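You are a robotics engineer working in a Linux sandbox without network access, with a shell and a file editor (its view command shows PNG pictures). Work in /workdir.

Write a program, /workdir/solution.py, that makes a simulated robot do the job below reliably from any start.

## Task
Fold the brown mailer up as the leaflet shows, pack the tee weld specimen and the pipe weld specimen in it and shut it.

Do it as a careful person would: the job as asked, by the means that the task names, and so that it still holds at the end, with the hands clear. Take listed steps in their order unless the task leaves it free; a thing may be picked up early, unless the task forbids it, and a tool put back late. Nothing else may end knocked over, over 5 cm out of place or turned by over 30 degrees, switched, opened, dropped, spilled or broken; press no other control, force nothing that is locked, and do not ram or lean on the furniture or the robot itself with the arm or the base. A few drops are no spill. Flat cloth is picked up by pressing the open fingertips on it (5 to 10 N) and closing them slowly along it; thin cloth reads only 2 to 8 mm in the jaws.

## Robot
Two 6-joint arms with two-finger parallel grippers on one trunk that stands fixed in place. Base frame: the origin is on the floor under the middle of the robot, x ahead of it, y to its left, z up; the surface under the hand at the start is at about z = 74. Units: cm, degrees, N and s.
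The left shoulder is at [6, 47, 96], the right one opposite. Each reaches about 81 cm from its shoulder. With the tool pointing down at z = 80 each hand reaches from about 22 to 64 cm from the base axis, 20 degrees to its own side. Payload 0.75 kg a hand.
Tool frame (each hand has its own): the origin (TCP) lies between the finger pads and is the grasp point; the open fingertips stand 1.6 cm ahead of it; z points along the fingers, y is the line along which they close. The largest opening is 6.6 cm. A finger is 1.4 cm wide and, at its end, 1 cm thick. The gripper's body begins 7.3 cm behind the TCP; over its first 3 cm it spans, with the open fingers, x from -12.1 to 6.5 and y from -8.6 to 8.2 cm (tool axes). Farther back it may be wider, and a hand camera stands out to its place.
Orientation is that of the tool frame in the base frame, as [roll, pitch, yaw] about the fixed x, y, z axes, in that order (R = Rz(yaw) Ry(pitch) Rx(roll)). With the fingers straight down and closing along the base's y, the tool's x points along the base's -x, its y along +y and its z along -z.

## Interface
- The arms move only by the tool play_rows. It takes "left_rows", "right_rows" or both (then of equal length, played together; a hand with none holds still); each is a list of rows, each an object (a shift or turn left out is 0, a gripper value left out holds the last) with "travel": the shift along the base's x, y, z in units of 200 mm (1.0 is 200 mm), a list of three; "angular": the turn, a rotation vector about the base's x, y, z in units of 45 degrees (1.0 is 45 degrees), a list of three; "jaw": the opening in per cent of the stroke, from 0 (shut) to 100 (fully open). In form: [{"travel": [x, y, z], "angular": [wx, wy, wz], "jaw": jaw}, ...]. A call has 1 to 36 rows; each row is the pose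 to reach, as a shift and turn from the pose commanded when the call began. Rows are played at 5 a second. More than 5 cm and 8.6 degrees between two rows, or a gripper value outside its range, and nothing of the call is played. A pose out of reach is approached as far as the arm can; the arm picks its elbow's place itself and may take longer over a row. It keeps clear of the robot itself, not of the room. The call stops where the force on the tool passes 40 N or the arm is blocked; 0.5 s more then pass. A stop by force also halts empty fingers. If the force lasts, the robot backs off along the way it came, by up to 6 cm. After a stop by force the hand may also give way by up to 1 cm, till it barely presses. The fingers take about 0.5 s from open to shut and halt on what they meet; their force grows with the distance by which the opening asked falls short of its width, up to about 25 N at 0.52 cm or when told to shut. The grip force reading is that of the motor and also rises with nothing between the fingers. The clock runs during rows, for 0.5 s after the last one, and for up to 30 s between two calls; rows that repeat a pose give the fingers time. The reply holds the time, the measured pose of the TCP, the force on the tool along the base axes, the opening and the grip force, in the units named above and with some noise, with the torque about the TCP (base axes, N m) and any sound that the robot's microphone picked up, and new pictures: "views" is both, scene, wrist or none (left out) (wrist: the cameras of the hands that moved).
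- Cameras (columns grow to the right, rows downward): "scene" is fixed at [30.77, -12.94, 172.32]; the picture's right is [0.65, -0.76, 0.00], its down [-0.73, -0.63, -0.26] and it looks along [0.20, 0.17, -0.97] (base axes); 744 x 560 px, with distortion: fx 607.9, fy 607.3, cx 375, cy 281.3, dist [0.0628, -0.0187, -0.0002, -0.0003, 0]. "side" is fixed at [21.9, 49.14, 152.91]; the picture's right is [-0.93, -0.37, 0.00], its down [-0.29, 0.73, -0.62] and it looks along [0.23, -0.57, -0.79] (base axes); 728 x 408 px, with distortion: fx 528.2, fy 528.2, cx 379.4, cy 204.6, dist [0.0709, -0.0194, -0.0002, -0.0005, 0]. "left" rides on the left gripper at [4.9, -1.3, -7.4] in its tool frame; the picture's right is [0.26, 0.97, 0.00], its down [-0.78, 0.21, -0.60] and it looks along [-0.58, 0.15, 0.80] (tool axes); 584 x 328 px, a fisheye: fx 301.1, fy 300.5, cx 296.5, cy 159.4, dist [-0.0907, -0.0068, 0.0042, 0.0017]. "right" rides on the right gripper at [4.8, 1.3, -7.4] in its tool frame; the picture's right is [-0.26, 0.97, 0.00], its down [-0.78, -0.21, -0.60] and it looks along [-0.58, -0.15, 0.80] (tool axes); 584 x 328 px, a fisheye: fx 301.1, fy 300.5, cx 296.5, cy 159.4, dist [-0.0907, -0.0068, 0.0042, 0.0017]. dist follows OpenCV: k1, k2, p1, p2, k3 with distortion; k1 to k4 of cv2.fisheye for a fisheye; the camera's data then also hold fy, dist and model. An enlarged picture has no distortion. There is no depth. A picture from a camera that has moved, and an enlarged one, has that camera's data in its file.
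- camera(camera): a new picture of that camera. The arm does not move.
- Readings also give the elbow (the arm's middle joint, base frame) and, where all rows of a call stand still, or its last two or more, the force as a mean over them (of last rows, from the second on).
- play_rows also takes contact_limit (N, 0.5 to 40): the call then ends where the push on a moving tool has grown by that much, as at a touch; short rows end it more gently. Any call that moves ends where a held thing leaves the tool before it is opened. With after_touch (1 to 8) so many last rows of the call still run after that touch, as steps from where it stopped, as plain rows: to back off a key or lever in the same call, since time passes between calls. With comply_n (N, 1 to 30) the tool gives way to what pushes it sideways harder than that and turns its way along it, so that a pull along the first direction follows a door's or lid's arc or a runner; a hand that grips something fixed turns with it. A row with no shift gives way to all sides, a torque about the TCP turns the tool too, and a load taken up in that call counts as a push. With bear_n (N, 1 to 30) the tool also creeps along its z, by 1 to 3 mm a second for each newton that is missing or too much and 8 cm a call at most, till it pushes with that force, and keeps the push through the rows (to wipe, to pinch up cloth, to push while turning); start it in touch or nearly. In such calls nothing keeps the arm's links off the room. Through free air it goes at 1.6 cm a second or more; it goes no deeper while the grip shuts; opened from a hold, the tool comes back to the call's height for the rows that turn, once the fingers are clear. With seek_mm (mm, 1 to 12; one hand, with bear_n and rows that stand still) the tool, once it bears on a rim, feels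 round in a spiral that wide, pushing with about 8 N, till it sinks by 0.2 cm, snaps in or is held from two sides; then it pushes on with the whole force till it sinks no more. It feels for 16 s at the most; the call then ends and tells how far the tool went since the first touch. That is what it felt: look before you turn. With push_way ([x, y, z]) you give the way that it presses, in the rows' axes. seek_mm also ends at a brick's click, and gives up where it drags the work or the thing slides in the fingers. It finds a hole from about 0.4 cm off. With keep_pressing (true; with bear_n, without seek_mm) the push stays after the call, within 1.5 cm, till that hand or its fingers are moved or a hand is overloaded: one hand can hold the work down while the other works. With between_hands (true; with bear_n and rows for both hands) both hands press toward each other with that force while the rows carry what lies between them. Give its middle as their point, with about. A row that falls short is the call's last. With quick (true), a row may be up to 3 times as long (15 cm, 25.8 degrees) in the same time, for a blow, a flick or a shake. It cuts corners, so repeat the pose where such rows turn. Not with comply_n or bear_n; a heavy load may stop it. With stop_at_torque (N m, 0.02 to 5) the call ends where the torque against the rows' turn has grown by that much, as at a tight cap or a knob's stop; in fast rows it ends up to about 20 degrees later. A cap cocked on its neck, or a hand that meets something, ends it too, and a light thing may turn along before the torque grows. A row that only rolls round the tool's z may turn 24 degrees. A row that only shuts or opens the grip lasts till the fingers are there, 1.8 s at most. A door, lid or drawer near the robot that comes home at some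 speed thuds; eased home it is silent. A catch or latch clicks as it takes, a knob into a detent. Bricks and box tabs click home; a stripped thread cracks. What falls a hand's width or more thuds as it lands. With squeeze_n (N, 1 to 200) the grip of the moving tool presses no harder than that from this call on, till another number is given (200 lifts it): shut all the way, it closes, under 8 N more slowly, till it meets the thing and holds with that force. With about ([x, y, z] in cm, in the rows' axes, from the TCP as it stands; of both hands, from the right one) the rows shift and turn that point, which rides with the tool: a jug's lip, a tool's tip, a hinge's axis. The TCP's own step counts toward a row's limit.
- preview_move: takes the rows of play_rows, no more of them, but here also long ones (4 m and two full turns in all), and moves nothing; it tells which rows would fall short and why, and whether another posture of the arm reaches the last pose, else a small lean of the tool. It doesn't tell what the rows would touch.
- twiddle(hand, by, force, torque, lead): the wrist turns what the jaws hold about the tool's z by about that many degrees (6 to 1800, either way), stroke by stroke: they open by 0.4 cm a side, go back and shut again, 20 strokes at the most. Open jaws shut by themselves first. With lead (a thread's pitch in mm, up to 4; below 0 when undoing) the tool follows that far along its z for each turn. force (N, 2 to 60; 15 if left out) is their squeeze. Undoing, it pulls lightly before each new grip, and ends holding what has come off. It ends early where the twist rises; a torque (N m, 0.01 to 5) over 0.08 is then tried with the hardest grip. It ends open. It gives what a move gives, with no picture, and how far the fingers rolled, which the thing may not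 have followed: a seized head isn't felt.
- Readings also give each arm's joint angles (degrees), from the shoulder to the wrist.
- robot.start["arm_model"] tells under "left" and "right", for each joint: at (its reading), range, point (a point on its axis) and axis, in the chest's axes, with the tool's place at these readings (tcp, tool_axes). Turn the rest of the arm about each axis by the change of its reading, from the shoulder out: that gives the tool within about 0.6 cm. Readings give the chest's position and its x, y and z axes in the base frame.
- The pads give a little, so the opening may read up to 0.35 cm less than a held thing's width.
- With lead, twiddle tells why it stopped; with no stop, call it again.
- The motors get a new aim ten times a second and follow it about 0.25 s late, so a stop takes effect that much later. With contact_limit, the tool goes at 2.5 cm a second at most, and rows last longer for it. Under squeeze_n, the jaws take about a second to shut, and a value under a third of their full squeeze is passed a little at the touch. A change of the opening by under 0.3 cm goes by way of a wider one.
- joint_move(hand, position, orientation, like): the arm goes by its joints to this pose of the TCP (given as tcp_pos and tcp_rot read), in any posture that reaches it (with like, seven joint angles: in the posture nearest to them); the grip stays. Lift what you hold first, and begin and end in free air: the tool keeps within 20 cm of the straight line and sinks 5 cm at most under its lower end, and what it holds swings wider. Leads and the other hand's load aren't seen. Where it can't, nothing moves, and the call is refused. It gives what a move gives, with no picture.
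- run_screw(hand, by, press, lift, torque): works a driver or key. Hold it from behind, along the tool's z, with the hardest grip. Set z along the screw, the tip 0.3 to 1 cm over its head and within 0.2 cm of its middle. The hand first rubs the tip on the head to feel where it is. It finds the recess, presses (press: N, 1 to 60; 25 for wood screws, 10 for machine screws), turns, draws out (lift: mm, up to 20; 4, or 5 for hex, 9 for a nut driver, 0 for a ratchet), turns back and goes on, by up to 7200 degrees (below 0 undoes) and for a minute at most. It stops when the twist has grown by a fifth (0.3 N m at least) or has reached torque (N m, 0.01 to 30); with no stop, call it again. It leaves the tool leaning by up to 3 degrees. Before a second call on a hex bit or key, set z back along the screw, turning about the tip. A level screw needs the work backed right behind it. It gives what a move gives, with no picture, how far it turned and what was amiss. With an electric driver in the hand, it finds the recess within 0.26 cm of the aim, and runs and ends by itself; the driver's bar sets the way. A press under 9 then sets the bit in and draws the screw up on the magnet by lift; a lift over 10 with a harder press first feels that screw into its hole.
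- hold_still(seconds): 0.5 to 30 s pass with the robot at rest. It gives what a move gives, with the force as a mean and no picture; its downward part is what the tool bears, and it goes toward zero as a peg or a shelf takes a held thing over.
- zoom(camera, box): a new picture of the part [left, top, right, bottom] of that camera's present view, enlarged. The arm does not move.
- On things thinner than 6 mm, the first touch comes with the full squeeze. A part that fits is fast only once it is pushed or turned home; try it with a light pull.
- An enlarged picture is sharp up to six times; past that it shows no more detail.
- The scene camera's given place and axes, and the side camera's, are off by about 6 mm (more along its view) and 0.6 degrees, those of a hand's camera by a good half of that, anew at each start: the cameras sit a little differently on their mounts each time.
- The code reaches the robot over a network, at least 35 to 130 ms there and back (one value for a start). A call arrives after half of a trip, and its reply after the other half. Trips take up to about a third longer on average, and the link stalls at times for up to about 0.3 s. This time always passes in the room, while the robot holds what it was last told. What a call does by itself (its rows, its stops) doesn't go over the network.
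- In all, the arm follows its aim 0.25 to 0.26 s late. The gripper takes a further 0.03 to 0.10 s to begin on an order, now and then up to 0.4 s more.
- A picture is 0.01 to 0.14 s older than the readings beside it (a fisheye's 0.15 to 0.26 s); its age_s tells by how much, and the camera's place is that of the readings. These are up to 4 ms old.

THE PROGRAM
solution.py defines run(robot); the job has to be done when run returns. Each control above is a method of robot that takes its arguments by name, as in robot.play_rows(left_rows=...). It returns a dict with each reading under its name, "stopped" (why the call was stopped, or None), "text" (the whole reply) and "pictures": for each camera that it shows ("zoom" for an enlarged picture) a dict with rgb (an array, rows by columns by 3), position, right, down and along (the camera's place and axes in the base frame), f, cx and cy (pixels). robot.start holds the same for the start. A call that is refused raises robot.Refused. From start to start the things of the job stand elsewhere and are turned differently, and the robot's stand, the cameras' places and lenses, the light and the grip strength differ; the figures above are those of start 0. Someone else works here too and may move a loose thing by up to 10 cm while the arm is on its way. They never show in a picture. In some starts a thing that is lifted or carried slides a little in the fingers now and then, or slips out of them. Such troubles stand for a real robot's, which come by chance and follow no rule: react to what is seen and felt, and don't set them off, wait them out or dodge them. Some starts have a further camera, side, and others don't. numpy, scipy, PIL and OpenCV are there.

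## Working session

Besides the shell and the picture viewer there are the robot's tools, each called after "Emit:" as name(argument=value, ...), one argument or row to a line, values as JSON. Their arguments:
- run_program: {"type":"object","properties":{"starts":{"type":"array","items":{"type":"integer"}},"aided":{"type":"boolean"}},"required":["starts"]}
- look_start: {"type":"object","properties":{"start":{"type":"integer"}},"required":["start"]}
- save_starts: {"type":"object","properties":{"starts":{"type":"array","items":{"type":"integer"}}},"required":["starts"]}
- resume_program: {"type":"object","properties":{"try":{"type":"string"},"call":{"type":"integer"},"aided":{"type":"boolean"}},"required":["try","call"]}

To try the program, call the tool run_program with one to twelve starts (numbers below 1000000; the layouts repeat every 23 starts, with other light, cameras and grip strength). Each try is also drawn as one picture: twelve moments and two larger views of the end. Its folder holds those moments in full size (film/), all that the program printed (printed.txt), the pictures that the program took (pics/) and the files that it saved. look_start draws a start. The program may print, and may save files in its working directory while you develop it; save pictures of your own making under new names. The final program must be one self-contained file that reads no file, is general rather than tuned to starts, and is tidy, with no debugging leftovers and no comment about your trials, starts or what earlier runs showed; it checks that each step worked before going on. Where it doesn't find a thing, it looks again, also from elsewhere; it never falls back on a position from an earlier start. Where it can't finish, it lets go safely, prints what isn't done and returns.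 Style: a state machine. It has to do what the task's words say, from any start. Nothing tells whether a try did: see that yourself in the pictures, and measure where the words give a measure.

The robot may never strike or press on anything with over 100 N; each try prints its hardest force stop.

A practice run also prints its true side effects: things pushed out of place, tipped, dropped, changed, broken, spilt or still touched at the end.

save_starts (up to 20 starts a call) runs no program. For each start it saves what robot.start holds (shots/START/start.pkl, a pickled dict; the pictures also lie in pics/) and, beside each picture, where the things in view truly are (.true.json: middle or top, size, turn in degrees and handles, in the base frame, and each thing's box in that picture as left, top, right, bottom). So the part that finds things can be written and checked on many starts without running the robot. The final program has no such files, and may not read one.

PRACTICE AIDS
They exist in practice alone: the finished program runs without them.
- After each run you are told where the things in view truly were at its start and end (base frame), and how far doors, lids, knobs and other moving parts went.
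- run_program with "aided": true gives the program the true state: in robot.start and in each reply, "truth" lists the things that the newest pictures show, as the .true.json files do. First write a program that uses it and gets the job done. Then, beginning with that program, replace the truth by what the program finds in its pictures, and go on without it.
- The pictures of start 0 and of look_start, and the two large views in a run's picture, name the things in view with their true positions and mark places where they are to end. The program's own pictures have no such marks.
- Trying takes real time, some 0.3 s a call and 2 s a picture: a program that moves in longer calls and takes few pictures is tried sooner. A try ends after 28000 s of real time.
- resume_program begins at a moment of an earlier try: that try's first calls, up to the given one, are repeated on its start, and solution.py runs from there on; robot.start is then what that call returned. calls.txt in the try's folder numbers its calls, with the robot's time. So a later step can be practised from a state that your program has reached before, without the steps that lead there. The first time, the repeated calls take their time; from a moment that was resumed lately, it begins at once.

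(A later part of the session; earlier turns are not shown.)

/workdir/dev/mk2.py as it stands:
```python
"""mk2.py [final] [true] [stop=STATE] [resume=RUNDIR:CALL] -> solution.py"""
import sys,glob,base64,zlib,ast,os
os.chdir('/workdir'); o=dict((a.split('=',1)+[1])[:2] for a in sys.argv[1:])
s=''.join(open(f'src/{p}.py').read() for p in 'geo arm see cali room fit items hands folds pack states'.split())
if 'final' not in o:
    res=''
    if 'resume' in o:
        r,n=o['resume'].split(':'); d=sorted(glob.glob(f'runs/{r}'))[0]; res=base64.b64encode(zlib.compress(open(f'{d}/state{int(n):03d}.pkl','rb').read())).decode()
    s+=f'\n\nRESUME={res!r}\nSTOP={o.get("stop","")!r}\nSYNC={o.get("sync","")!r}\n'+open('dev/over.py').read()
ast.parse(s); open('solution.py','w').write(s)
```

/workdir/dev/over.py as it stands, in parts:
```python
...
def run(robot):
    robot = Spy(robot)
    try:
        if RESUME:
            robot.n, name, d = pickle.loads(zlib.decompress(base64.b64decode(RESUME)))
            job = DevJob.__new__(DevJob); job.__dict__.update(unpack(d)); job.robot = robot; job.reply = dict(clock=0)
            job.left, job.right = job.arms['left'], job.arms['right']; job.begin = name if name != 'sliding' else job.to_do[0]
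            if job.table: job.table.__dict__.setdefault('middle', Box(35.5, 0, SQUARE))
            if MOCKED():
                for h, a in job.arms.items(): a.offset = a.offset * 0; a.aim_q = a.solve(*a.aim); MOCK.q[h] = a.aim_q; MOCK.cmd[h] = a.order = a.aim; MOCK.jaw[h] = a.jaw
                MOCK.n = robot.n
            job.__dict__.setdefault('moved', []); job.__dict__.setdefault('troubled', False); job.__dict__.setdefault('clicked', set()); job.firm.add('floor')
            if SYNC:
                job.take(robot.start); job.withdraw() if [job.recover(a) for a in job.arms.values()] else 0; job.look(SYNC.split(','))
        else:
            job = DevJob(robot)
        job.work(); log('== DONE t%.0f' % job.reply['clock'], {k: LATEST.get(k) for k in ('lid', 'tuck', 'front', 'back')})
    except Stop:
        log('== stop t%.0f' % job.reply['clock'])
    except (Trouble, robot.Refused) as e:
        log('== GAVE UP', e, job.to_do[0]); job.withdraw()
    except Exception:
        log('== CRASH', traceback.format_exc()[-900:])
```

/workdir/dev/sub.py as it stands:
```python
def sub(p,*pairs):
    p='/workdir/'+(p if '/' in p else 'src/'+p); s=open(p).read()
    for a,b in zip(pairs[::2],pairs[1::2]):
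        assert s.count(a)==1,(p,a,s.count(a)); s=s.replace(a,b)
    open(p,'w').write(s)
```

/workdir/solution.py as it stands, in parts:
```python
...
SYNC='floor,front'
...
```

Emit:
resume_program(
  try="059_start60",
  call=203,
  aided=true,
)

```text
start 60: the program ran to its end; ended at 557 s after 87 calls; force stops 0; side effects: none; picture: runs/063_start60/film.png
truly, at the start (base frame, cm): brown mailer middle [36.5, -0.2, 74.1], turned -88.0 degrees; tee weld specimen middle [54.1, -17.2, 74.8], turned -37.0 degrees; brown mailer inside top [36.9, -0.2, 74.3], turned -88.0 degrees; pipe weld specimen middle [53.1, 17.1, 74.8], turned 166.0 degrees; brown mailer right front ear middle [29.0, -11.7, 74.1], turned to -0.0 degrees (shut 90.0, open 0.0); brown mailer right outer wall middle [37.0, -12.5, 74.1], turned to -0.0 degrees (shut 90.0, open 0.0); brown mailer right wall top middle [37.1, -15.7, 74.1], turned to -0.0 degrees (shut 90.0, open 0.0); brown mailer right inner wall middle [37.3, -18.9, 74.1], turned to -0.0 degrees (shut 90.0, open 0.0); brown mailer right back ear middle [44.9, -11.1, 74.1], turned to 0.0 degrees (shut 90.0, open 0.0); brown mailer front wall middle [28.5, -0.5, 74.1], turned to -0.0 degrees (shut 90.0, open 0.0); brown mailer back wall middle [44.6, 0.2, 74.1], turned to -0.0 degrees (shut 90.0, open 0.0); brown mailer right lid wing middle [53.0, -9.9, 74.1], turned to 0.0 degrees (shut 90.0, open 0.0); brown mailer lid middle [52.6, 0.5, 74.1], turned to -0.0 degrees (shut 90.0, open 0.0); brown mailer left front ear middle [28.1, 10.8, 74.1], turned to -0.0 degrees (shut 90.0, open 0.0); brown mailer left outer wall middle [36.0, 12.1, 74.1], turned to -0.0 degrees (shut 90.0, open 0.0); brown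 mailer left back ear middle [44.0, 11.4, 74.1], turned to 0.0 degrees (shut 90.0, open 0.0)
truly, at the end (base frame, cm): brown mailer middle [35.6, 0.5, 74.2], turned -90.0 degrees; tee weld specimen middle [52.8, -25.5, 74.8], turned -35.0 degrees; brown mailer inside top [36.0, 0.5, 74.3], turned -90.0 degrees; pipe weld specimen middle [48.7, 21.6, 74.8], turned 166.0 degrees; brown mailer right lid wing middle [40.7, -9.8, 85.1], turned to 3.8 degrees (shut 90.0, open 0.0); brown mailer left lid wing middle [40.9, 10.9, 85.1], turned to 0.5 degrees (shut 90.0, open 0.0); brown mailer left front ear middle [29.7, 11.7, 76.9], turned to -14.0 degrees (shut 90.0, open 0.0); brown mailer right front ear middle [29.7, -10.6, 76.9], turned to -14.0 degrees (shut 90.0, open 0.0); brown mailer right inner wall middle [35.5, -18.2, 74.2], turned to 0.1 degrees (shut 90.0, open 0.0); brown mailer left inner wall middle [35.6, 19.3, 74.1], turned to 0.6 degrees (shut 90.0, open 0.0); brown mailer right wall top middle [35.5, -15.0, 74.2], turned to -0.1 degrees (shut 90.0, open 0.0); brown mailer left wall top middle [35.6, 16.1, 74.2], turned to -0.7 degrees (shut 90.0, open 0.0); brown mailer right back ear middle [41.3, -10.6, 76.9], turned to -15.9 degrees (shut 90.0, open 0.0); brown mailer right outer wall middle [35.5, -11.8, 74.2], turned to 0.1 degrees (shut 90.0, open 0.0); brown mailer left outer wall middle [35.6, 12.8, 74.2], turned to 0.0 degrees (shut 90.0, open 0.0); brown mailer left back ear middle [41.4, 11.7, 76.9], turned to -15.9 degrees (shut 90.0, open 0.0)
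truly, parts that move: brown mailer right front ear turns from 90 (shut) to 0 (open) degrees: -0 at the start, -29.2 to -0 on the way, -14 at the end; brown mailer right outer wall turns from 90 (shut) to 0 (open) degrees: -0 at the start, -0 to 0.4 on the way, 0.1 at the end; brown mailer right wall top turns from 90 (shut) to 0 (open) degrees: -0 at the start, -0.4 to 0.4 on the way, -0.1 at the end; brown mailer right inner wall turns from 90 (shut) to 0 (open) degrees: -0 at the start, -0.4 to 0.1 on the way, 0.1 at the end; brown mailer right back ear turns from 90 (shut) to 0 (open) degrees: 0 at the start, -33.1 to 0 on the way, -15.9 at the end; brown mailer front wall turns from 90 (shut) to 0 (open) degrees: -0 at the start, -0 to 147.3 on the way, 87.9 at the end; brown mailer back wall turns from 90 (shut) to 0 (open) degrees: -0 at the start, -0 to 149.4 on the way, 89.1 at the end; brown mailer right lid wing turns from 90 (shut) to 0 (open) degrees: 0 at the start, 0 to 4 on the way, 3.8 at the end
```

```bash
cd /workdir && cat runs/063_start60/log.txt | sed 's/ t[0-9]* / /' | cut -c1-170
```

```text
  withdraw #192 l[-24.3 -5.2 30.] e[0.2 0. 0.4] g6.4 | box(40.9 0.1 77.3 -82 37) tee(49.6 -22.4 74.8 -36 0) pipe(48.7 21.6 74.8 166 0) front=75 back=37 wingR=4
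  withdraw #193 r[25.3 -5.5 28.3] e[0. 0. 0.1] g6.6 |
  look.travel #194 r[21.9 -4.4 19.5] e[-0.1 0.1 0.5] g6.6 l[-21.9 -4.5 19.4] e[0.1 0. 0.4] g6.4 |
LOOK #198 q[0.69] (40.5 -0.7 -83) floor=37 front=75 | err [-1.06 -0.21 -0.71]
>> making room #198 t370
   grip tee right tilt 16 width 4.2
  hover.travel #199 r[23.2 6.9 9.3] e[0.1 0.1 -0.] g6.6 |
CLOSE #201 tee(49.9 -23.0 322) m0.16 err(-0.1 0.1 -1)
  hover #202 r[23.2 6.7 4.5] e[0.1 0. 0.2] g6.6 |
CLOSE #204 tee(49.9 -23.0 325) m0.14 err(-0.1 0.1 2)
  hover #205 r[23.2 6.6 4.2] e[0.1 -0.1 -0.1] g6.6 |
  pick #208 r[23.2 6.5 0.2] e[0. -0.1 -0.1] g6.6 |
  pick #209 r[23.1 6.6 0.2] e[-0. -0.1 -0.1] g4.1 |
  pick #210 r[23.1 6.6 3.3] e[-0.1 -0. -0.] g4.1 | tee(49.7 -22.2 77.9 -35 1)
  stow #211 r[26.7 9.4 0.4] e[0.2 -0. -0.1] g4.1 | tee(52.9 -25.5 75.0 -35 0)
  stow #212 r[26.7 9.4 0.3] e[0.2 -0. -0.1] g6.6 |
  stow.rise #213 r[26.5 9.6 8.6] e[0. 0.2 0.1] g6.6 |
  stow.travel #214 r[36. -14.5 18.1] e[0.1 0.2 0.1] g6.6 |
>> setting the floor down #214 t397
  hold_down #215 r[17.6 -1. 12.] e[0.1 0. 0.] g0.0 |
  press #216 r[17.6 -1.1 1.5] e[0.1 -0.1 0.2] g0.0 | box(39.7 -0.1 74.3 -83 2)
  press #219 r[17.5 -0.8 0.4] e[-0.2 0.2 0.4] g0.0 | box(39.8 -0.1 74.1 -82 0)
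  level_floor.rise #220 r[17.6 -0.9 12.] e[-0.1 0.1 -0.1] g0.0 |
  look.travel #221 r[21.2 -6.8 19.3] e[-0.2 0.2 0.3] g6.6 l[-22.2 -1.9 19.1] e[0.2 0. 0.1] g6.4 |
LOOK #225 q[0.71] (40.3 -0.7 -84) floor=0 | err
>> sliding #225 t414
  hold_wall #226 r[2.1 -5.5 7.8] e[0.1 -0.2 0.2] g4.1 |
  hold_wall #229 r[2. -5.1 3.] e[0. 0.2 -0.1] g0.6 | box(40.1 0.0 74.2 -81 1) front=82
  hold_wall #230 r[2. -5.1 3.] e[0. 0.2 -0.2] g0.2 | front=85
  slide #231 r[1.9 -5.1 3.2] e[-0.1 0.1 0.] g0.2 | box(35.6 0.6 74.3 -89 2)
  leave_wall #232 r[2. -5.2 14.1] e[-0. 0.2 -0.] g4.0 | box(35.6 0.6 74.2 -89 0) front=76
  look.travel #233 r[21.8 -4.4 19.] e[-0.2 0.1 0.] g6.3 l[-21.8 -4.5 19.1] e[0.2 0. 0.1] g6.4 |
LOOK #237 q[0.7] (36.2 0.1 -90)  | err
>> folding the front wall #237 t442
  hold_down #238 l[-4.7 3.3 12.] e[-0. 0.1 0.] g0.0 |
  press #239 l[-4.9 3.1 1.5] e[-0.2 -0.1 0.1] g0.0 |
  press #242 l[-4.6 3.3 0.5] e[0.5 0.2 0.7] g0.0 |
  set_front #243 r[2.6 -9. 4.8] e[0.2 -0.2 -0.1] g0.0 |
  set_front.sweep #244 r[2.4 -3.2 4.1] e[0. -0.3 -0.] g0.0 | front=125
  set_front.sweep #245 r[2.2 -1.7 2.9] e[-0.2 -0.4 0.4] g0.0 F23 | box(35.9 0.6 74.1 -89 0) fearR=-20 fearL=-20 front=144
  set_front #246 r[2.2 -1.6 2.7] e[-0.2 -0.3 0.6] g0.0 F20 | fearR=-26 fearL=-26 front=146
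  set_front.sweep #248 r[2.3 -8.1 4.7] e[-0.1 0.1 -0.1] g0.0 | fearR=-14 fearL=-14 front=88
  set_front #249 r[5.3 -8.3 13.7] e[-0.1 -0. -0.1] g0.0 l[-4.6 3.4 9.8] e[0.4 0.2 -0.] g0.0 |
  look.travel #250 r[22.1 -4.5 19.] e[0.1 0. -0.] g6.6 l[-22.1 -4.2 19.2] e[-0.1 0.3 0.2] g6.3 |
LOOK #254 q[0.69] (36.5 0.2 -90) floor=0 front=87 | err fearR+6
>> folding the back wall #254 t492
  hold_down #255 l[-17.8 -0. 12.1] e[-0. -0. 0.1] g6.3 |
  press #256 l[-17.7 0.6 1.5] e[0.1 0.6 0.2] g6.3 |
  press #261 l[-18. -0.1 0.5] e[0.2 -0.1 0.8] g6.3 F23 |
  set_back #262 r[6. 20.6 6.9] e[-0.2 -0.2 -0.3] g0.0 F18 (l F[-3. -3. 23.] e[0.2 -0.1 0.8]) |
  set_back.sweep #263 r[6.4 -3.7 14.1] e[0.2 0.6 -0.] g0.0 (l F[-3. -3. 21.] e[0.3 -0. 0.9]) | box(35.8 0.6 74.6 -90 2) lid=6
  set_back #264 r[6.3 3. 4.8] e[0.1 0.1 0.2] g0.0 (l F[-4. -3. 20.] e[0.3 -0. 0.9]) | box(35.7 0.5 74.2 -90 0) back=122 lid=1
  set_back.sweep #265 r[6.2 1.9 3.7] e[0. 1. 1.] g0.0 (l F[-3. -3. 21.] e[0.2 0. 0.8]) | bearL=-3 bearR=-3 back=138
  set_back #266 r[6.2 1.8 3.4] e[0. 1.2 1.5] g0.0 (l F[-4. -3. 20.] e[0.2 -0. 0.8]) | bearL=-7 bearR=-7 back=141
  set_back #267 r[6.1 1.8 3.2] e[-0.1 1.4 2.] g0.0 F19 (l F[-4. -4. 21.] e[0.2 -0. 0.8]) | bearL=-13 bearR=-13 back=143
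  set_back.sweep #269 r[6.4 6.2 4.5] e[0.2 -0. -0.1] g0.0 (l F[-3. -4. 20.] e[0.3 0. 0.9]) | bearL=-16 bearR=-16 back=89
  set_back #270 r[20.7 0.4 10.] e[-0.3 0.4 -0.] g0.0 (l F[-3. -4. 20.] e[0.3 0. 0.9]) |
  set_back.rise #271 l[-18.3 -0.3 11.7] e[-0.1 -0.3 0.1] g6.3 |
  look.travel #272 r[22. -4.5 19.] e[0. 0.1 -0.] g6.6 l[-22. -4.4 18.8] e[-0. -0.1 -0.2] g6.3 |
LOOK #276 q[0.59] (36.2 0.0 -91) floor=0 back=88 | err
== stop t557
```

```bash
cd /workdir
python3 - <<'E'
exec(open('dev/sub.py').read())
sub('dev/mk2.py',"SYNC={o.get(\"sync\",\"\")!r}","SYNC={o.get(\"sync\",\"\")!r}\\nHACK={o.get(\"hack\",\"\")!r}")
sub('dev/over.py',"            if SYNC:","            exec(HACK)\n            if SYNC:")
E
python3 dev/mk2.py 'stop=packing' resume=059_start65:416 "hack=job.begin='locking the left side'; job.clicked={1}"
```

```text
(no output)
```

Emit:
resume_program(
  try="059_start65",
  call=416,
  aided=true,
)

```text
start 65: the program ran to its end; ended at 955 s after 18 calls; force stops 1, the hardest at 40 N; side effects: none; picture: runs/064_start65/film.png
truly, at the start (base frame, cm): brown mailer middle [30.4, -4.3, 74.1], turned -79.0 degrees; tee weld specimen middle [57.7, -27.1, 74.8], turned 175.0 degrees; brown mailer inside top [30.8, -4.3, 74.3], turned -79.0 degrees; pipe weld specimen middle [58.2, 26.0, 74.8], turned 164.0 degrees; brown mailer right inner wall middle [34.0, -22.8, 74.1], turned to -0.0 degrees (shut 90.0, open 0.0); brown mailer right wall top middle [33.4, -19.6, 74.1], turned to -0.0 degrees (shut 90.0, open 0.0); brown mailer right outer wall middle [32.8, -16.4, 74.1], turned to -0.0 degrees (shut 90.0, open 0.0); brown mailer right back ear middle [40.4, -13.9, 74.1], turned to 0.0 degrees (shut 90.0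, open 0.0); brown mailer right front ear middle [24.8, -16.9, 74.1], turned to -0.0 degrees (shut 90.0, open 0.0); brown mailer right lid wing middle [48.2, -11.4, 74.1], turned to 0.0 degrees (shut 90.0, open 0.0); brown mailer back wall middle [38.4, -2.8, 74.1], turned to -0.0 degrees (shut 90.0, open 0.0); brown mailer front wall middle [22.5, -5.9, 74.1], turned to -0.0 degrees (shut 90.0, open 0.0); brown mailer lid middle [46.2, -1.3, 74.1], turned to -0.0 degrees (shut 90.0, open 0.0); brown mailer tuck flap middle [53.6, 0.2, 74.1], turned to -0.0 degrees (shut 90.0, open 0.0); brown mailer left back ear middle [36.1, 8.2, 74.1], turned to 0.0 degrees (shut 90.0, open 0.0); brown mailer left outer wall middle [28.1, 7.7, 74.1], turned to -0.0 degrees (shut 90.0, open 0.0)
truly, at the end (base frame, cm): brown mailer middle [24.8, 6.0, 77.2], turned -95.0 degrees; tee weld specimen middle [57.7, -27.1, 74.8], turned 175.0 degrees; brown mailer inside top [25.2, 5.9, 77.0], turned -95.0 degrees; pipe weld specimen middle [52.0, 25.8, 74.8], turned 165.0 degrees; brown mailer left front ear middle [22.7, 17.4, 82.7], turned to -0.5 degrees (shut 90.0, open 0.0); brown mailer left inner wall middle [26.3, 24.7, 77.2], turned to -0.1 degrees (shut 90.0, open 0.0); brown mailer left wall top middle [26.1, 21.5, 77.2], turned to -0.3 degrees (shut 90.0, open 0.0); brown mailer left outer wall middle [25.8, 18.2, 77.2], turned to 0.1 degrees (shut 90.0, open 0.0); brown mailer left back ear middle [32.7, 16.6, 74.2], turned to 0.2 degrees (shut 90.0, open 0.0); brown mailer left lid wing middle [40.7, 15.0, 74.2], turned to 0.8 degrees (shut 90.0, open 0.0); brown mailer front wall middle [21.8, 6.2, 82.8], turned to 79.6 degrees (shut 90.0, open 0.0); brown mailer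 right inner wall middle [23.4, -12.8, 77.2], turned to 0.9 degrees (shut 90.0, open 0.0); brown mailer right front ear middle [20.9, -5.0, 82.6], turned to 1.4 degrees (shut 90.0, open 0.0); brown mailer right wall top middle [23.6, -9.6, 77.2], turned to 0.8 degrees (shut 90.0, open 0.0); brown mailer right lid wing middle [39.1, -5.6, 74.2], turned to 0.9 degrees (shut 90.0, open 0.0); brown mailer right outer wall middle [23.8, -6.3, 77.2], turned to 0.0 degrees (shut 90.0, open 0.0)
truly, parts that move: brown mailer right inner wall turns from 90 (shut) to 0 (open) degrees: -0 at the start, -0 to 1.1 on the way, 0.9 at the end; brown mailer right wall top turns from 90 (shut) to 0 (open) degrees: -0 at the start, -0 to 1 on the way, 0.8 at the end; brown mailer right outer wall turns from 90 (shut) to 0 (open) degrees: -0 at the start, -0.3 to 0.8 on the way, 0 at the end; brown mailer right back ear turns from 90 (shut) to 0 (open) degrees: 0 at the start, -0.2 to 0.9 on the way, 0.7 at the end; brown mailer right front ear turns from 90 (shut) to 0 (open) degrees: -0 at the start, -9 to 5.1 on the way, 1.4 at the end; brown mailer right lid wing turns from 90 (shut) to 0 (open) degrees: 0 at the start, -15.6 to 78.5 on the way, 0.9 at the end; brown mailer back wall turns from 90 (shut) to 0 (open) degrees: -0 at the start, -0 to 80.1 on the way, 35.2 at the end; brown mailer front wall turns from 90 (shut) to 0 (open) degrees: -0 at the start, -0 to 139.6 on the way, 79.6 at the end
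```

```bash
cd /workdir; cat runs/064_start65/log.txt | sed 's/ t[0-9]* / /' | cut -c1-170
```

```text
>> locking the left side #416 t0
  hold_wall #417 r[5.5 -5.3 7.7] e[0. 0.1 0.1] g4.0 | box(24.8 6.0 77.2 -95 35) tee(57.7 -27.1 74.8 175 0) pipe(52.0 25.8 74.8 165 0) front=80 back=35
  hold_wall #419 r[5.5 -5.3 3.1] e[0. 0. -0.] g0.7 |
  hold_wall #420 r[5.5 -5.3 3.1] e[-0. 0. -0.] g0.0 |
!! trouble: the front wall is not in the fingers @ ['lock_side', 'hold_wall', 'check_grip', 'check_grip']
  withdraw #421 r[7.5 -6. 12.8] e[-0. -0.2 -0.1] g2.1 |
  withdraw #422 l[-24.4 -7.9 28.3] e[0.2 -0. 0.] g6.6 |
  look.travel #423 r[22.2 -2.6 19.] e[-0.1 0.1 -0.] g6.4 l[-21.6 -6.2 19.1] e[-0. 0.1 0.1] g6.6 |
  look.travel #428 r[20.1 1.7 22.] e[0.1 0.2 -0.] g6.4 l[-20. -1.5 22.] e[-0.1 0.1 -0.] g6.6 |
== GAVE UP the mailer is not seen clearly locking the left side
  withdraw #433 l[-23.1 -2.2 31.2] e[0.2 0.1 -0.] g6.6 |
  withdraw #434 r[23.3 1.4 31.4] e[-0. 0.1 0.1] g6.4 |
```

```bash
cd /workdir && python3 dev/mk2.py && OMP_NUM_THREADS=1 python3 dev/mock.py 12 n && tail -2 w/mockn/log.txt
```

```text
calls 419 pictures 75 time 802tail: cannot open 'w/mockn/log.txt' for reading: No such file or directory
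```

Emit:
run_program(
  starts=[92,93,96,99,100,102,103,104,105,107,110,114],
  aided=true,
)

```text
start 92: the program ran to its end; ended at 1095 s after 492 calls; force stops 0; side effects: none; picture: runs/065_start92/film.png
truly, at the start (base frame, cm): brown mailer middle [35.8, 0.3, 74.1], turned -89.0 degrees; tee weld specimen middle [47.6, -25.2, 74.8], turned -33.0 degrees; brown mailer inside top [36.2, 0.3, 74.3], turned -89.0 degrees; pipe weld specimen middle [61.1, 22.3, 74.8], turned 99.0 degrees; brown mailer right wall top middle [36.1, -15.3, 74.1], turned to -0.0 degrees (shut 90.0, open 0.0); brown mailer right outer wall middle [36.1, -12.0, 74.1], turned to -0.0 degrees (shut 90.0, open 0.0); brown mailer right inner wall middle [36.2, -18.5, 74.1], turned to 0.0 degrees (shut 90.0, open 0.0); brown mailer right back ear middle [44.0, -10.8, 74.1], turned to 0.0 degrees (shut 90.0, open 0.0); brown mailer right front ear middle [28.1, -11.1, 74.1], turned to -0.0 degrees (shut 90.0, open 0.0); brown mailer right lid wing middle [52.1, -9.8, 74.1], turned to 0.0 degrees (shut 90.0, open 0.0); brown mailer back wall middle [44.0, 0.4, 74.1], turned to -0.0 degrees (shut 90.0, open 0.0); brown mailer front wall middle [27.8, 0.1, 74.1], turned to -0.0 degrees (shut 90.0, open 0.0); brown mailer lid middle [51.9, 0.6, 74.1], turned to -0.0 degrees (shut 90.0, open 0.0); brown mailer left outer wall middle [35.6, 12.6, 74.1], turned to -0.0 degrees (shut 90.0, open 0.0); brown mailer left wall top middle [35.5, 15.8, 74.1], turned to -0.0 degrees (shut 90.0, open 0.0); brown mailer left front ear middle [27.7, 11.3, 74.1], turned to -0.0 degrees (shut 90.0, open 0.0)
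truly, at the end (base frame, cm): brown mailer middle [38.6, 0.1, 74.1], turned -86.0 degrees; tee weld specimen middle [37.4, -3.3, 75.1], turned -87.0 degrees; brown mailer inside top [39.0, 0.2, 74.3], turned -86.0 degrees; pipe weld specimen middle [37.4, 3.3, 75.1], turned 86.0 degrees; brown mailer left wall top middle [38.0, 9.1, 80.1], turned to 83.4 degrees (shut 90.0, open 0.0); brown mailer right wall top middle [39.1, -8.9, 80.1], turned to 82.8 degrees (shut 90.0, open 0.0); brown mailer left outer wall middle [38.0, 9.5, 77.1], turned to 89.6 degrees (shut 90.0, open 0.0); brown mailer left front ear middle [35.1, 8.9, 77.0], turned to 89.4 degrees (shut 90.0, open 0.0); brown mailer left inner wall middle [38.0, 8.8, 77.3], turned to 95.9 degrees (shut 90.0, open 0.0); brown mailer left lid wing middle [38.2, 7.9, 77.7], turned to 100.7 degrees (shut 90.0, open 0.0); brown mailer left back ear middle [40.9, 9.3, 76.9], turned to 89.5 degrees (shut 90.0, open 0.0); brown mailer right front ear middle [36.2, -9.0, 77.0], turned to 89.4 degrees (shut 90.0, open 0.0); brown mailer right outer wall middle [39.2, -9.2, 77.1], turned to 89.6 degrees (shut 90.0, open 0.0); brown mailer right inner wall middle [39.1, -8.5, 77.3], turned to 96.4 degrees (shut 90.0, open 0.0); brown mailer right lid wing middle [39.2, -7.6, 77.7], turned to 101.9 degrees (shut 90.0, open 0.0); brown mailer right back ear middle [42.0, -8.7, 76.9], turned to 89.5 degrees (shut 90.0, open 0.0)
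truly, parts that move: brown mailer right wall top turns from 90 (shut) to 0 (open) degrees: -0 at the start, -0 to 99.3 on the way, 82.8 at the end; brown mailer right outer wall turns from 90 (shut) to 0 (open) degrees: -0 at the start, -0 to 90.4 on the way, 89.6 at the end; brown mailer right inner wall turns from 90 (shut) to 0 (open) degrees: 0 at the start, 0 to 109.7 on the way, 96.4 at the end; brown mailer right back ear turns from 90 (shut) to 0 (open) degrees: 0 at the start, -37.4 to 145 on the way, 89.5 at the end; brown mailer right front ear turns from 90 (shut) to 0 (open) degrees: -0 at the start, -27.9 to 149.3 on the way, 89.4 at the end; brown mailer right lid wing turns from 90 (shut) to 0 (open) degrees: 0 at the start, -15.9 to 172 on the way, 101.9 at the end; brown mailer back wall turns from 90 (shut) to 0 (open) degrees: -0 at the start, -0 to 150.2 on the way, 91.2 at the end; brown mailer front wall turns from 90 (shut) to 0 (open) degrees: -0 at the start, -0 to 147 on the way, 89.1 at the end

start 93: the program ran to its end; ended at 1225 s after 572 calls; force stops 1, the hardest at 40 N; side effects: none; picture: runs/065_start93/film.png
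truly, at the start (base frame, cm): brown mailer middle [26.6, -9.1, 74.1], turned -60.0 degrees; tee weld specimen middle [42.5, -25.8, 74.8], turned -11.0 degrees; brown mailer inside top [26.9, -8.9, 74.3], turned -60.0 degrees; pipe weld specimen middle [40.9, 13.0, 74.8], turned -51.0 degrees; brown mailer right inner wall middle [36.0, -25.3, 74.1], turned to -0.0 degrees (shut 90.0, open 0.0); brown mailer right wall top middle [34.4, -22.5, 74.1], turned to -0.0 degrees (shut 90.0, open 0.0); brown mailer right outer wall middle [32.8, -19.7, 74.1], turned to -0.0 degrees (shut 90.0, open 0.0); brown mailer right back ear middle [39.1, -14.7, 74.1], turned to 0.0 degrees (shut 90.0, open 0.0); brown mailer right front ear middle [25.4, -22.8, 74.1], turned to -0.0 degrees (shut 90.0, open 0.0); brown mailer right lid wing middle [45.7, -9.9, 74.1], turned to 0.0 degrees (shut 90.0, open 0.0); brown mailer left back ear middle [27.8, 4.7, 74.1], turned to 0.0 degrees (shut 90.0, open 0.0); brown mailer left lid wing middle [35.2, 8.0, 74.1], turned to 0.0 degrees (shut 90.0, open 0.0); brown mailer left outer wall middle [20.4, 1.6, 74.1], turned to -0.0 degrees (shut 90.0, open 0.0); brown mailer left wall top middle [18.7, 4.4, 74.1], turned to -0.0 degrees (shut 90.0, open 0.0); brown mailer left inner wall middle [17.1, 7.2, 74.1], turned to -0.0 degrees (shut 90.0, open 0.0); brown mailer back wall middle [33.6, -5.0, 74.1], turned to -0.0 degrees (shut 90.0, open 0.0)
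truly, at the end (base frame, cm): brown mailer middle [37.4, 0.8, 74.1], turned -88.0 degrees; tee weld specimen middle [36.4, -2.4, 75.1], turned -88.0 degrees; brown mailer inside top [37.8, 0.8, 74.3], turned -88.0 degrees; pipe weld specimen middle [36.1, 4.2, 75.1], turned -65.0 degrees; brown mailer left wall top middle [37.1, 9.8, 80.1], turned to 84.0 degrees (shut 90.0, open 0.0); brown mailer right wall top middle [37.8, -8.2, 80.1], turned to 81.4 degrees (shut 90.0, open 0.0); brown mailer left outer wall middle [37.1, 10.1, 77.1], turned to 89.6 degrees (shut 90.0, open 0.0); brown mailer left inner wall middle [37.1, 9.4, 77.3], turned to 95.2 degrees (shut 90.0, open 0.0); brown mailer left lid wing middle [37.3, 8.6, 77.7], turned to 101.3 degrees (shut 90.0, open 0.0); brown mailer right front ear middle [34.8, -8.3, 77.0], turned to 89.4 degrees (shut 90.0, open 0.0); brown mailer right outer wall middle [37.8, -8.6, 77.1], turned to 89.6 degrees (shut 90.0, open 0.0); brown mailer left back ear middle [40.0, 9.9, 76.9], turned to 89.5 degrees (shut 90.0, open 0.0); brown mailer right inner wall middle [37.7, -7.8, 77.3], turned to 97.8 degrees (shut 90.0, open 0.0); brown mailer right lid wing middle [37.8, -7.2, 77.7], turned to 95.2 degrees (shut 90.0, open 0.0); brown mailer right back ear middle [40.6, -8.1, 76.9], turned to 89.5 degrees (shut 90.0, open 0.0); brown mailer lid middle [37.5, 0.8, 79.8], turned to 91.6 degrees (shut 90.0, open 0.0)
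truly, parts that move: brown mailer right inner wall turns from 90 (shut) to 0 (open) degrees: -0 at the start, -0.1 to 110.4 on the way, 97.8 at the end; brown mailer right wall top turns from 90 (shut) to 0 (open) degrees: -0 at the start, -0.7 to 94.4 on the way, 81.4 at the end; brown mailer right outer wall turns from 90 (shut) to 0 (open) degrees: -0 at the start, -0.1 to 90.4 on the way, 89.6 at the end; brown mailer right back ear turns from 90 (shut) to 0 (open) degrees: 0 at the start, -20.7 to 144.1 on the way, 89.5 at the end; brown mailer right front ear turns from 90 (shut) to 0 (open) degrees: -0 at the start, -22.7 to 147.4 on the way, 89.4 at the end; brown mailer right lid wing turns from 90 (shut) to 0 (open) degrees: 0 at the start, -15.7 to 161 on the way, 95.2 at the end; brown mailer left back ear turns from 90 (shut) to 0 (open) degrees: 0 at the start, -20.7 to 141 on the way, 89.5 at the end; brown mailer left lid wing turns from 90 (shut) to 0 (open) degrees: 0 at the start, 0 to 171 on the way, 101.3 at the end

start 96: the program ran to its end; ended at 1168 s after 546 calls; force stops 1, the hardest at 40 N; side effects: none; picture: runs/065_start96/film.png
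truly, at the start (base frame, cm): brown mailer middle [33.4, -2.2, 74.1], turned -75.0 degrees; tee weld specimen middle [51.6, -22.1, 74.8], turned 96.0 degrees; brown mailer inside top [33.7, -2.1, 74.3], turned -75.0 degrees; pipe weld specimen middle [53.9, 25.4, 74.8], turned 24.0 degrees; brown mailer left wall top middle [29.4, 12.9, 74.1], turned to -0.0 degrees (shut 90.0, open 0.0); brown mailer left inner wall middle [28.6, 16.0, 74.1], turned to -0.0 degrees (shut 90.0, open 0.0); brown mailer left outer wall middle [30.2, 9.7, 74.1], turned to -0.0 degrees (shut 90.0, open 0.0); brown mailer left back ear middle [38.2, 10.7, 74.1], turned to 0.0 degrees (shut 90.0, open 0.0); brown mailer right front ear middle [28.5, -15.0, 74.1], turned to -0.0 degrees (shut 90.0, open 0.0); brown mailer left front ear middle [22.8, 6.7, 74.1], turned to -0.0 degrees (shut 90.0, open 0.0); brown mailer right outer wall middle [36.5, -14.1, 74.1], turned to -0.0 degrees (shut 90.0, open 0.0); brown mailer right wall top middle [37.3, -17.2, 74.1], turned to -0.0 degrees (shut 90.0, open 0.0); brown mailer left lid wing middle [46.3, 11.9, 74.1], turned to 0.0 degrees (shut 90.0, open 0.0); brown mailer right inner wall middle [38.1, -20.3, 74.1], turned to -0.0 degrees (shut 90.0, open 0.0); brown mailer front wall middle [25.5, -4.2, 74.1], turned to 0.0 degrees (shut 90.0, open 0.0); brown mailer back wall middle [41.2, -0.1, 74.1], turned to -0.0 degrees (shut 90.0, open 0.0)
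truly, at the end (base frame, cm): brown mailer middle [36.3, -0.1, 74.1], turned -90.0 degrees; tee weld specimen middle [36.1, -3.5, 75.1], turned -1.0 degrees; brown mailer inside top [36.7, -0.1, 74.3], turned -90.0 degrees; pipe weld specimen middle [35.5, 3.5, 75.1], turned 13.0 degrees; brown mailer left wall top middle [36.4, 8.9, 80.1], turned to 81.4 degrees (shut 90.0, open 0.0); brown mailer right wall top middle [36.3, -9.1, 80.1], turned to 80.7 degrees (shut 90.0, open 0.0); brown mailer left front ear middle [33.5, 8.9, 77.0], turned to 89.4 degrees (shut 90.0, open 0.0); brown mailer left outer wall middle [36.4, 9.2, 77.1], turned to 89.6 degrees (shut 90.0, open 0.0); brown mailer left lid wing middle [36.4, 8.1, 77.8], turned to 89.0 degrees (shut 90.0, open 0.0); brown mailer left inner wall middle [36.4, 8.5, 77.3], turned to 97.9 degrees (shut 90.0, open 0.0); brown mailer right front ear middle [33.3, -9.1, 77.0], turned to 89.4 degrees (shut 90.0, open 0.0); brown mailer left back ear middle [39.2, 8.9, 76.9], turned to 89.5 degrees (shut 90.0, open 0.0); brown mailer right outer wall middle [36.3, -9.5, 77.1], turned to 89.6 degrees (shut 90.0, open 0.0); brown mailer right lid wing middle [36.3, -8.3, 77.8], turned to 90.3 degrees (shut 90.0, open 0.0); brown mailer right inner wall middle [36.3, -8.8, 77.3], turned to 98.5 degrees (shut 90.0, open 0.0); brown mailer right back ear middle [39.1, -9.1, 76.9], turned to 89.5 degrees (shut 90.0, open 0.0)
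truly, parts that move: brown mailer left wall top turns from 90 (shut) to 0 (open) degrees: -0 at the start, -0.7 to 94.2 on the way, 81.4 at the end; brown mailer left inner wall turns from 90 (shut) to 0 (open) degrees: -0 at the start, -0.1 to 110.7 on the way, 97.9 at the end; brown mailer left outer wall turns from 90 (shut) to 0 (open) degrees: -0 at the start, -0.1 to 90.2 on the way, 89.6 at the end; brown mailer left back ear turns from 90 (shut) to 0 (open) degrees: 0 at the start, -20.2 to 142.4 on the way, 89.5 at the end; brown mailer right front ear turns from 90 (shut) to 0 (open) degrees: -0 at the start, -27.9 to 151.7 on the way, 89.4 at the end; brown mailer left front ear turns from 90 (shut) to 0 (open) degrees: -0 at the start, -27.9 to 149.8 on the way, 89.4 at the end; brown mailer right outer wall turns from 90 (shut) to 0 (open) degrees: -0 at the start, -0.1 to 90 on the way, 89.6 at the end; brown mailer right wall top turns from 90 (shut) to 0 (open) degrees: -0 at the start, -0 to 92.7 on the way, 80.7 at the end

start 99: the program ran to its end; ended at 656 s after 323 calls; force stops 0; side effects: none; picture: runs/065_start99/film.png
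truly, at the start (base frame, cm): brown mailer middle [37.6, -12.5, 74.1], turned -103.0 degrees; tee weld specimen middle [52.3, -32.7, 74.8], turned -21.0 degrees; brown mailer inside top [38.0, -12.6, 74.3], turned -103.0 degrees; pipe weld specimen middle [52.1, 21.7, 74.8], turned -51.0 degrees; brown mailer right outer wall middle [34.9, -24.5, 74.1], turned to -0.0 degrees (shut 90.0, open 0.0); brown mailer right wall top middle [34.1, -27.7, 74.1], turned to -0.0 degrees (shut 90.0, open 0.0); brown mailer right back ear middle [42.9, -25.2, 74.1], turned to 0.0 degrees (shut 90.0, open 0.0); brown mailer right front ear middle [27.3, -21.7, 74.1], turned to -0.0 degrees (shut 90.0, open 0.0); brown mailer right inner wall middle [33.4, -30.8, 74.1], turned to -0.0 degrees (shut 90.0, open 0.0); brown mailer back wall middle [45.5, -14.3, 74.1], turned to -0.0 degrees (shut 90.0, open 0.0); brown mailer front wall middle [29.8, -10.7, 74.1], turned to 0.0 degrees (shut 90.0, open 0.0); brown mailer right lid wing middle [51.0, -26.2, 74.1], turned to 0.0 degrees (shut 90.0, open 0.0); brown mailer left inner wall middle [41.8, 5.8, 74.1], turned to -0.0 degrees (shut 90.0, open 0.0); brown mailer left front ear middle [32.4, 0.2, 74.1], turned to -0.0 degrees (shut 90.0, open 0.0); brown mailer left wall top middle [41.1, 2.7, 74.1], turned to -0.0 degrees (shut 90.0, open 0.0); brown mailer lid middle [53.3, -16.1, 74.1], turned to -0.0 degrees (shut 90.0, open 0.0)
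truly, at the end (base frame, cm): brown mailer middle [36.2, -0.2, 74.1], turned -91.0 degrees; tee weld specimen middle [49.8, -37.9, 74.8], turned -19.0 degrees; brown mailer inside top [36.6, -0.2, 74.3], turned -91.0 degrees; pipe weld specimen middle [52.1, 21.7, 74.8], turned -51.0 degrees; brown mailer right lid wing middle [41.8, -10.6, 85.1], turned to 3.0 degrees (shut 90.0, open 0.0); brown mailer left lid wing middle [42.2, 10.1, 85.0], turned to 1.0 degrees (shut 90.0, open 0.0); brown mailer tuck flap middle [42.4, -0.3, 92.6], turned to 0.1 degrees (shut 90.0, open 0.0); brown mailer left front ear middle [30.5, 11.1, 76.9], turned to -13.1 degrees (shut 90.0, open 0.0); brown mailer right front ear middle [30.2, -11.3, 76.9], turned to -13.1 degrees (shut 90.0, open 0.0); brown mailer right inner wall middle [36.0, -19.0, 74.2], turned to -0.0 degrees (shut 90.0, open 0.0); brown mailer left inner wall middle [36.5, 18.6, 74.2], turned to 0.6 degrees (shut 90.0, open 0.0); brown mailer right wall top middle [36.0, -15.8, 74.2], turned to 0.5 degrees (shut 90.0, open 0.0); brown mailer left wall top middle [36.5, 15.4, 74.2], turned to -0.6 degrees (shut 90.0, open 0.0); brown mailer right back ear middle [42.0, -11.4, 76.9], turned to -15.2 degrees (shut 90.0, open 0.0); brown mailer left back ear middle [42.3, 10.9, 76.9], turned to -15.2 degrees (shut 90.0, open 0.0); brown mailer right outer wall middle [36.1, -12.5, 74.2], turned to 0.0 degrees (shut 90.0, open 0.0)
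truly, parts that move: brown mailer right outer wall turns from 90 (shut) to 0 (open) degrees: -0 at the start, -0.1 to 0.7 on the way, 0 at the end; brown mailer right wall top turns from 90 (shut) to 0 (open) degrees: -0 at the start, -0 to 0.7 on the way, 0.5 at the end; brown mailer right back ear turns from 90 (shut) to 0 (open) degrees: 0 at the start, -32.1 to 0.1 on the way, -15.2 at the end; brown mailer right front ear turns from 90 (shut) to 0 (open) degrees: -0 at the start, -27.9 to 0.1 on the way, -13.1 at the end; brown mailer right inner wall turns from 90 (shut) to 0 (open) degrees: -0 at the start, -0 to -0 on the way, -0 at the end; brown mailer back wall turns from 90 (shut) to 0 (open) degrees: -0 at the start, -0 to 149.2 on the way, 86.1 at the end; brown mailer front wall turns from 90 (shut) to 0 (open) degrees: 0 at the start, 0 to 146.9 on the way, 85.3 at the end; brown mailer right lid wing turns from 90 (shut) to 0 (open) degrees: 0 at the start, -18.2 to 85.2 on the way, 3 at the end

start 100: the program ran to its end; ended at 1411 s after 658 calls; force stops 2, the hardest at 40 N; side effects: none; picture: runs/065_start100/film.png
truly, at the start (base frame, cm): brown mailer middle [38.0, -0.8, 74.1], turned -160.0 degrees; tee weld specimen middle [40.0, -31.9, 74.8], turned 20.0 degrees; brown mailer inside top [38.1, -1.2, 74.3], turned -160.0 degrees; pipe weld specimen middle [69.5, 18.9, 74.8], turned 9.0 degrees; brown mailer right lid wing middle [33.6, -19.4, 74.1], turned to 0.0 degrees (shut 90.0, open 0.0); brown mailer lid middle [43.4, -15.9, 74.1], turned to -0.0 degrees (shut 90.0, open 0.0); brown mailer tuck flap middle [45.9, -23.1, 74.1], turned to -0.0 degrees (shut 90.0, open 0.0); brown mailer right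 back ear middle [30.1, -12.1, 74.1], turned to 0.0 degrees (shut 90.0, open 0.0); brown mailer back wall middle [40.7, -8.5, 74.1], turned to -0.0 degrees (shut 90.0, open 0.0); brown mailer right outer wall middle [26.4, -5.0, 74.1], turned to -0.0 degrees (shut 90.0, open 0.0); brown mailer left lid wing middle [53.1, -12.5, 74.1], turned to 0.0 degrees (shut 90.0, open 0.0); brown mailer right wall top middle [23.3, -6.1, 74.1], turned to -0.0 degrees (shut 90.0, open 0.0); brown mailer right inner wall middle [20.3, -7.1, 74.1], turned to -0.0 degrees (shut 90.0, open 0.0); brown mailer left back ear middle [51.2, -4.5, 74.1], turned to 0.0 degrees (shut 90.0, open 0.0); short square tube offcut middle [62.2, 87.7, 106.1], turned 135.0 degrees; brown mailer right front ear middle [24.7, 2.9, 74.1], turned to -0.0 degrees (shut 90.0, open 0.0)
truly, at the end (base frame, cm): brown mailer middle [37.6, 0.7, 74.1], turned -89.0 degrees; tee weld specimen middle [36.4, -2.6, 75.1], turned -88.0 degrees; brown mailer inside top [38.0, 0.7, 74.3], turned -89.0 degrees; pipe weld specimen middle [37.0, 4.1, 75.1], turned -10.0 degrees; brown mailer left wall top middle [37.4, 9.7, 80.1], turned to 84.0 degrees (shut 90.0, open 0.0); brown mailer right wall top middle [37.7, -8.3, 80.1], turned to 85.2 degrees (shut 90.0, open 0.0); brown mailer left front ear middle [34.5, 9.7, 77.0], turned to 89.4 degrees (shut 90.0, open 0.0); brown mailer left outer wall middle [37.4, 10.1, 77.1], turned to 89.6 degrees (shut 90.0, open 0.0); brown mailer left inner wall middle [37.4, 9.3, 77.3], turned to 95.3 degrees (shut 90.0, open 0.0); brown mailer left lid wing middle [37.6, 8.8, 77.7], turned to 92.8 degrees (shut 90.0, open 0.0); brown mailer left back ear middle [40.3, 9.8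, 76.9], turned to 89.5 degrees (shut 90.0, open 0.0); brown mailer right front ear middle [34.8, -8.4, 77.0], turned to 89.4 degrees (shut 90.0, open 0.0); brown mailer right outer wall middle [37.8, -8.6, 77.1], turned to 89.5 degrees (shut 90.0, open 0.0); brown mailer right inner wall middle [37.7, -7.9, 77.2], turned to 94.1 degrees (shut 90.0, open 0.0); brown mailer right lid wing middle [37.9, -7.4, 77.7], turned to 93.3 degrees (shut 90.0, open 0.0); brown mailer right back ear middle [40.6, -8.3, 76.9], turned to 89.5 degrees (shut 90.0, open 0.0)
truly, parts that move: brown mailer right lid wing turns from 90 (shut) to 0 (open) degrees: 0 at the start, -17.8 to 158.4 on the way, 93.3 at the end; brown mailer lid turns from 90 (shut) to 0 (open) degrees: -0 at the start, -0.8 to 91.5 on the way, 91.5 at the end; brown mailer tuck flap turns from 90 (shut) to 0 (open) degrees: -0 at the start, -0 to 132 on the way, 88.1 at the end; brown mailer right back ear turns from 90 (shut) to 0 (open) degrees: 0 at the start, -34.6 to 142.2 on the way, 89.5 at the end; brown mailer back wall turns from 90 (shut) to 0 (open) degrees: -0 at the start, -0.1 to 149.3 on the way, 91.2 at the end; brown mailer right outer wall turns from 90 (shut) to 0 (open) degrees: -0 at the start, -0.1 to 90.1 on the way, 89.5 at the end; brown mailer left lid wing turns from 90 (shut) to 0 (open) degrees: 0 at the start, 0 to 157.4 on the way, 92.8 at the end; brown mailer right wall top turns from 90 (shut) to 0 (open) degrees: -0 at the start, -0 to 98.4 on the way, 85.2 at the end

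start 102: the program ran to its end; ended at 1179 s after 559 calls; force stops 0; side effects: none; picture: runs/065_start102/film.png
truly, at the start (base frame, cm): brown mailer middle [29.5, 7.2, 74.1], turned -91.0 degrees; tee weld specimen middle [39.0, -12.1, 74.8], turned 169.0 degrees; brown mailer inside top [29.9, 7.1, 74.3], turned -91.0 degrees; pipe weld specimen middle [48.9, 44.9, 74.8], turned 128.0 degrees; brown mailer right outer wall middle [29.2, -5.1, 74.1], turned to -0.0 degrees (shut 90.0, open 0.0); brown mailer right wall top middle [29.1, -8.4, 74.1], turned to -0.0 degrees (shut 90.0, open 0.0); brown mailer right front ear middle [21.2, -3.9, 74.1], turned to -0.0 degrees (shut 90.0, open 0.0); brown mailer right back ear middle [37.1, -4.3, 74.1], turned to 0.0 degrees (shut 90.0, open 0.0); brown mailer right inner wall middle [29.0, -11.6, 74.1], turned to -0.0 degrees (shut 90.0, open 0.0); brown mailer front wall middle [21.4, 7.4, 74.1], turned to 0.0 degrees (shut 90.0, open 0.0); brown mailer back wall middle [37.6, 7.0, 74.1], turned to -0.0 degrees (shut 90.0, open 0.0); brown mailer right lid wing middle [45.3, -3.6, 74.1], turned to 0.0 degrees (shut 90.0, open 0.0); brown mailer lid middle [45.5, 6.8, 74.1], turned to -0.0 degrees (shut 90.0, open 0.0); brown mailer left inner wall middle [29.9, 25.9, 74.1], turned to -0.0 degrees (shut 90.0, open 0.0); brown mailer left wall top middle [29.8, 22.7, 74.1], turned to -0.0 degrees (shut 90.0, open 0.0); brown mailer left outer wall middle [29.8, 19.5, 74.1], turned to -0.0 degrees (shut 90.0, open 0.0)
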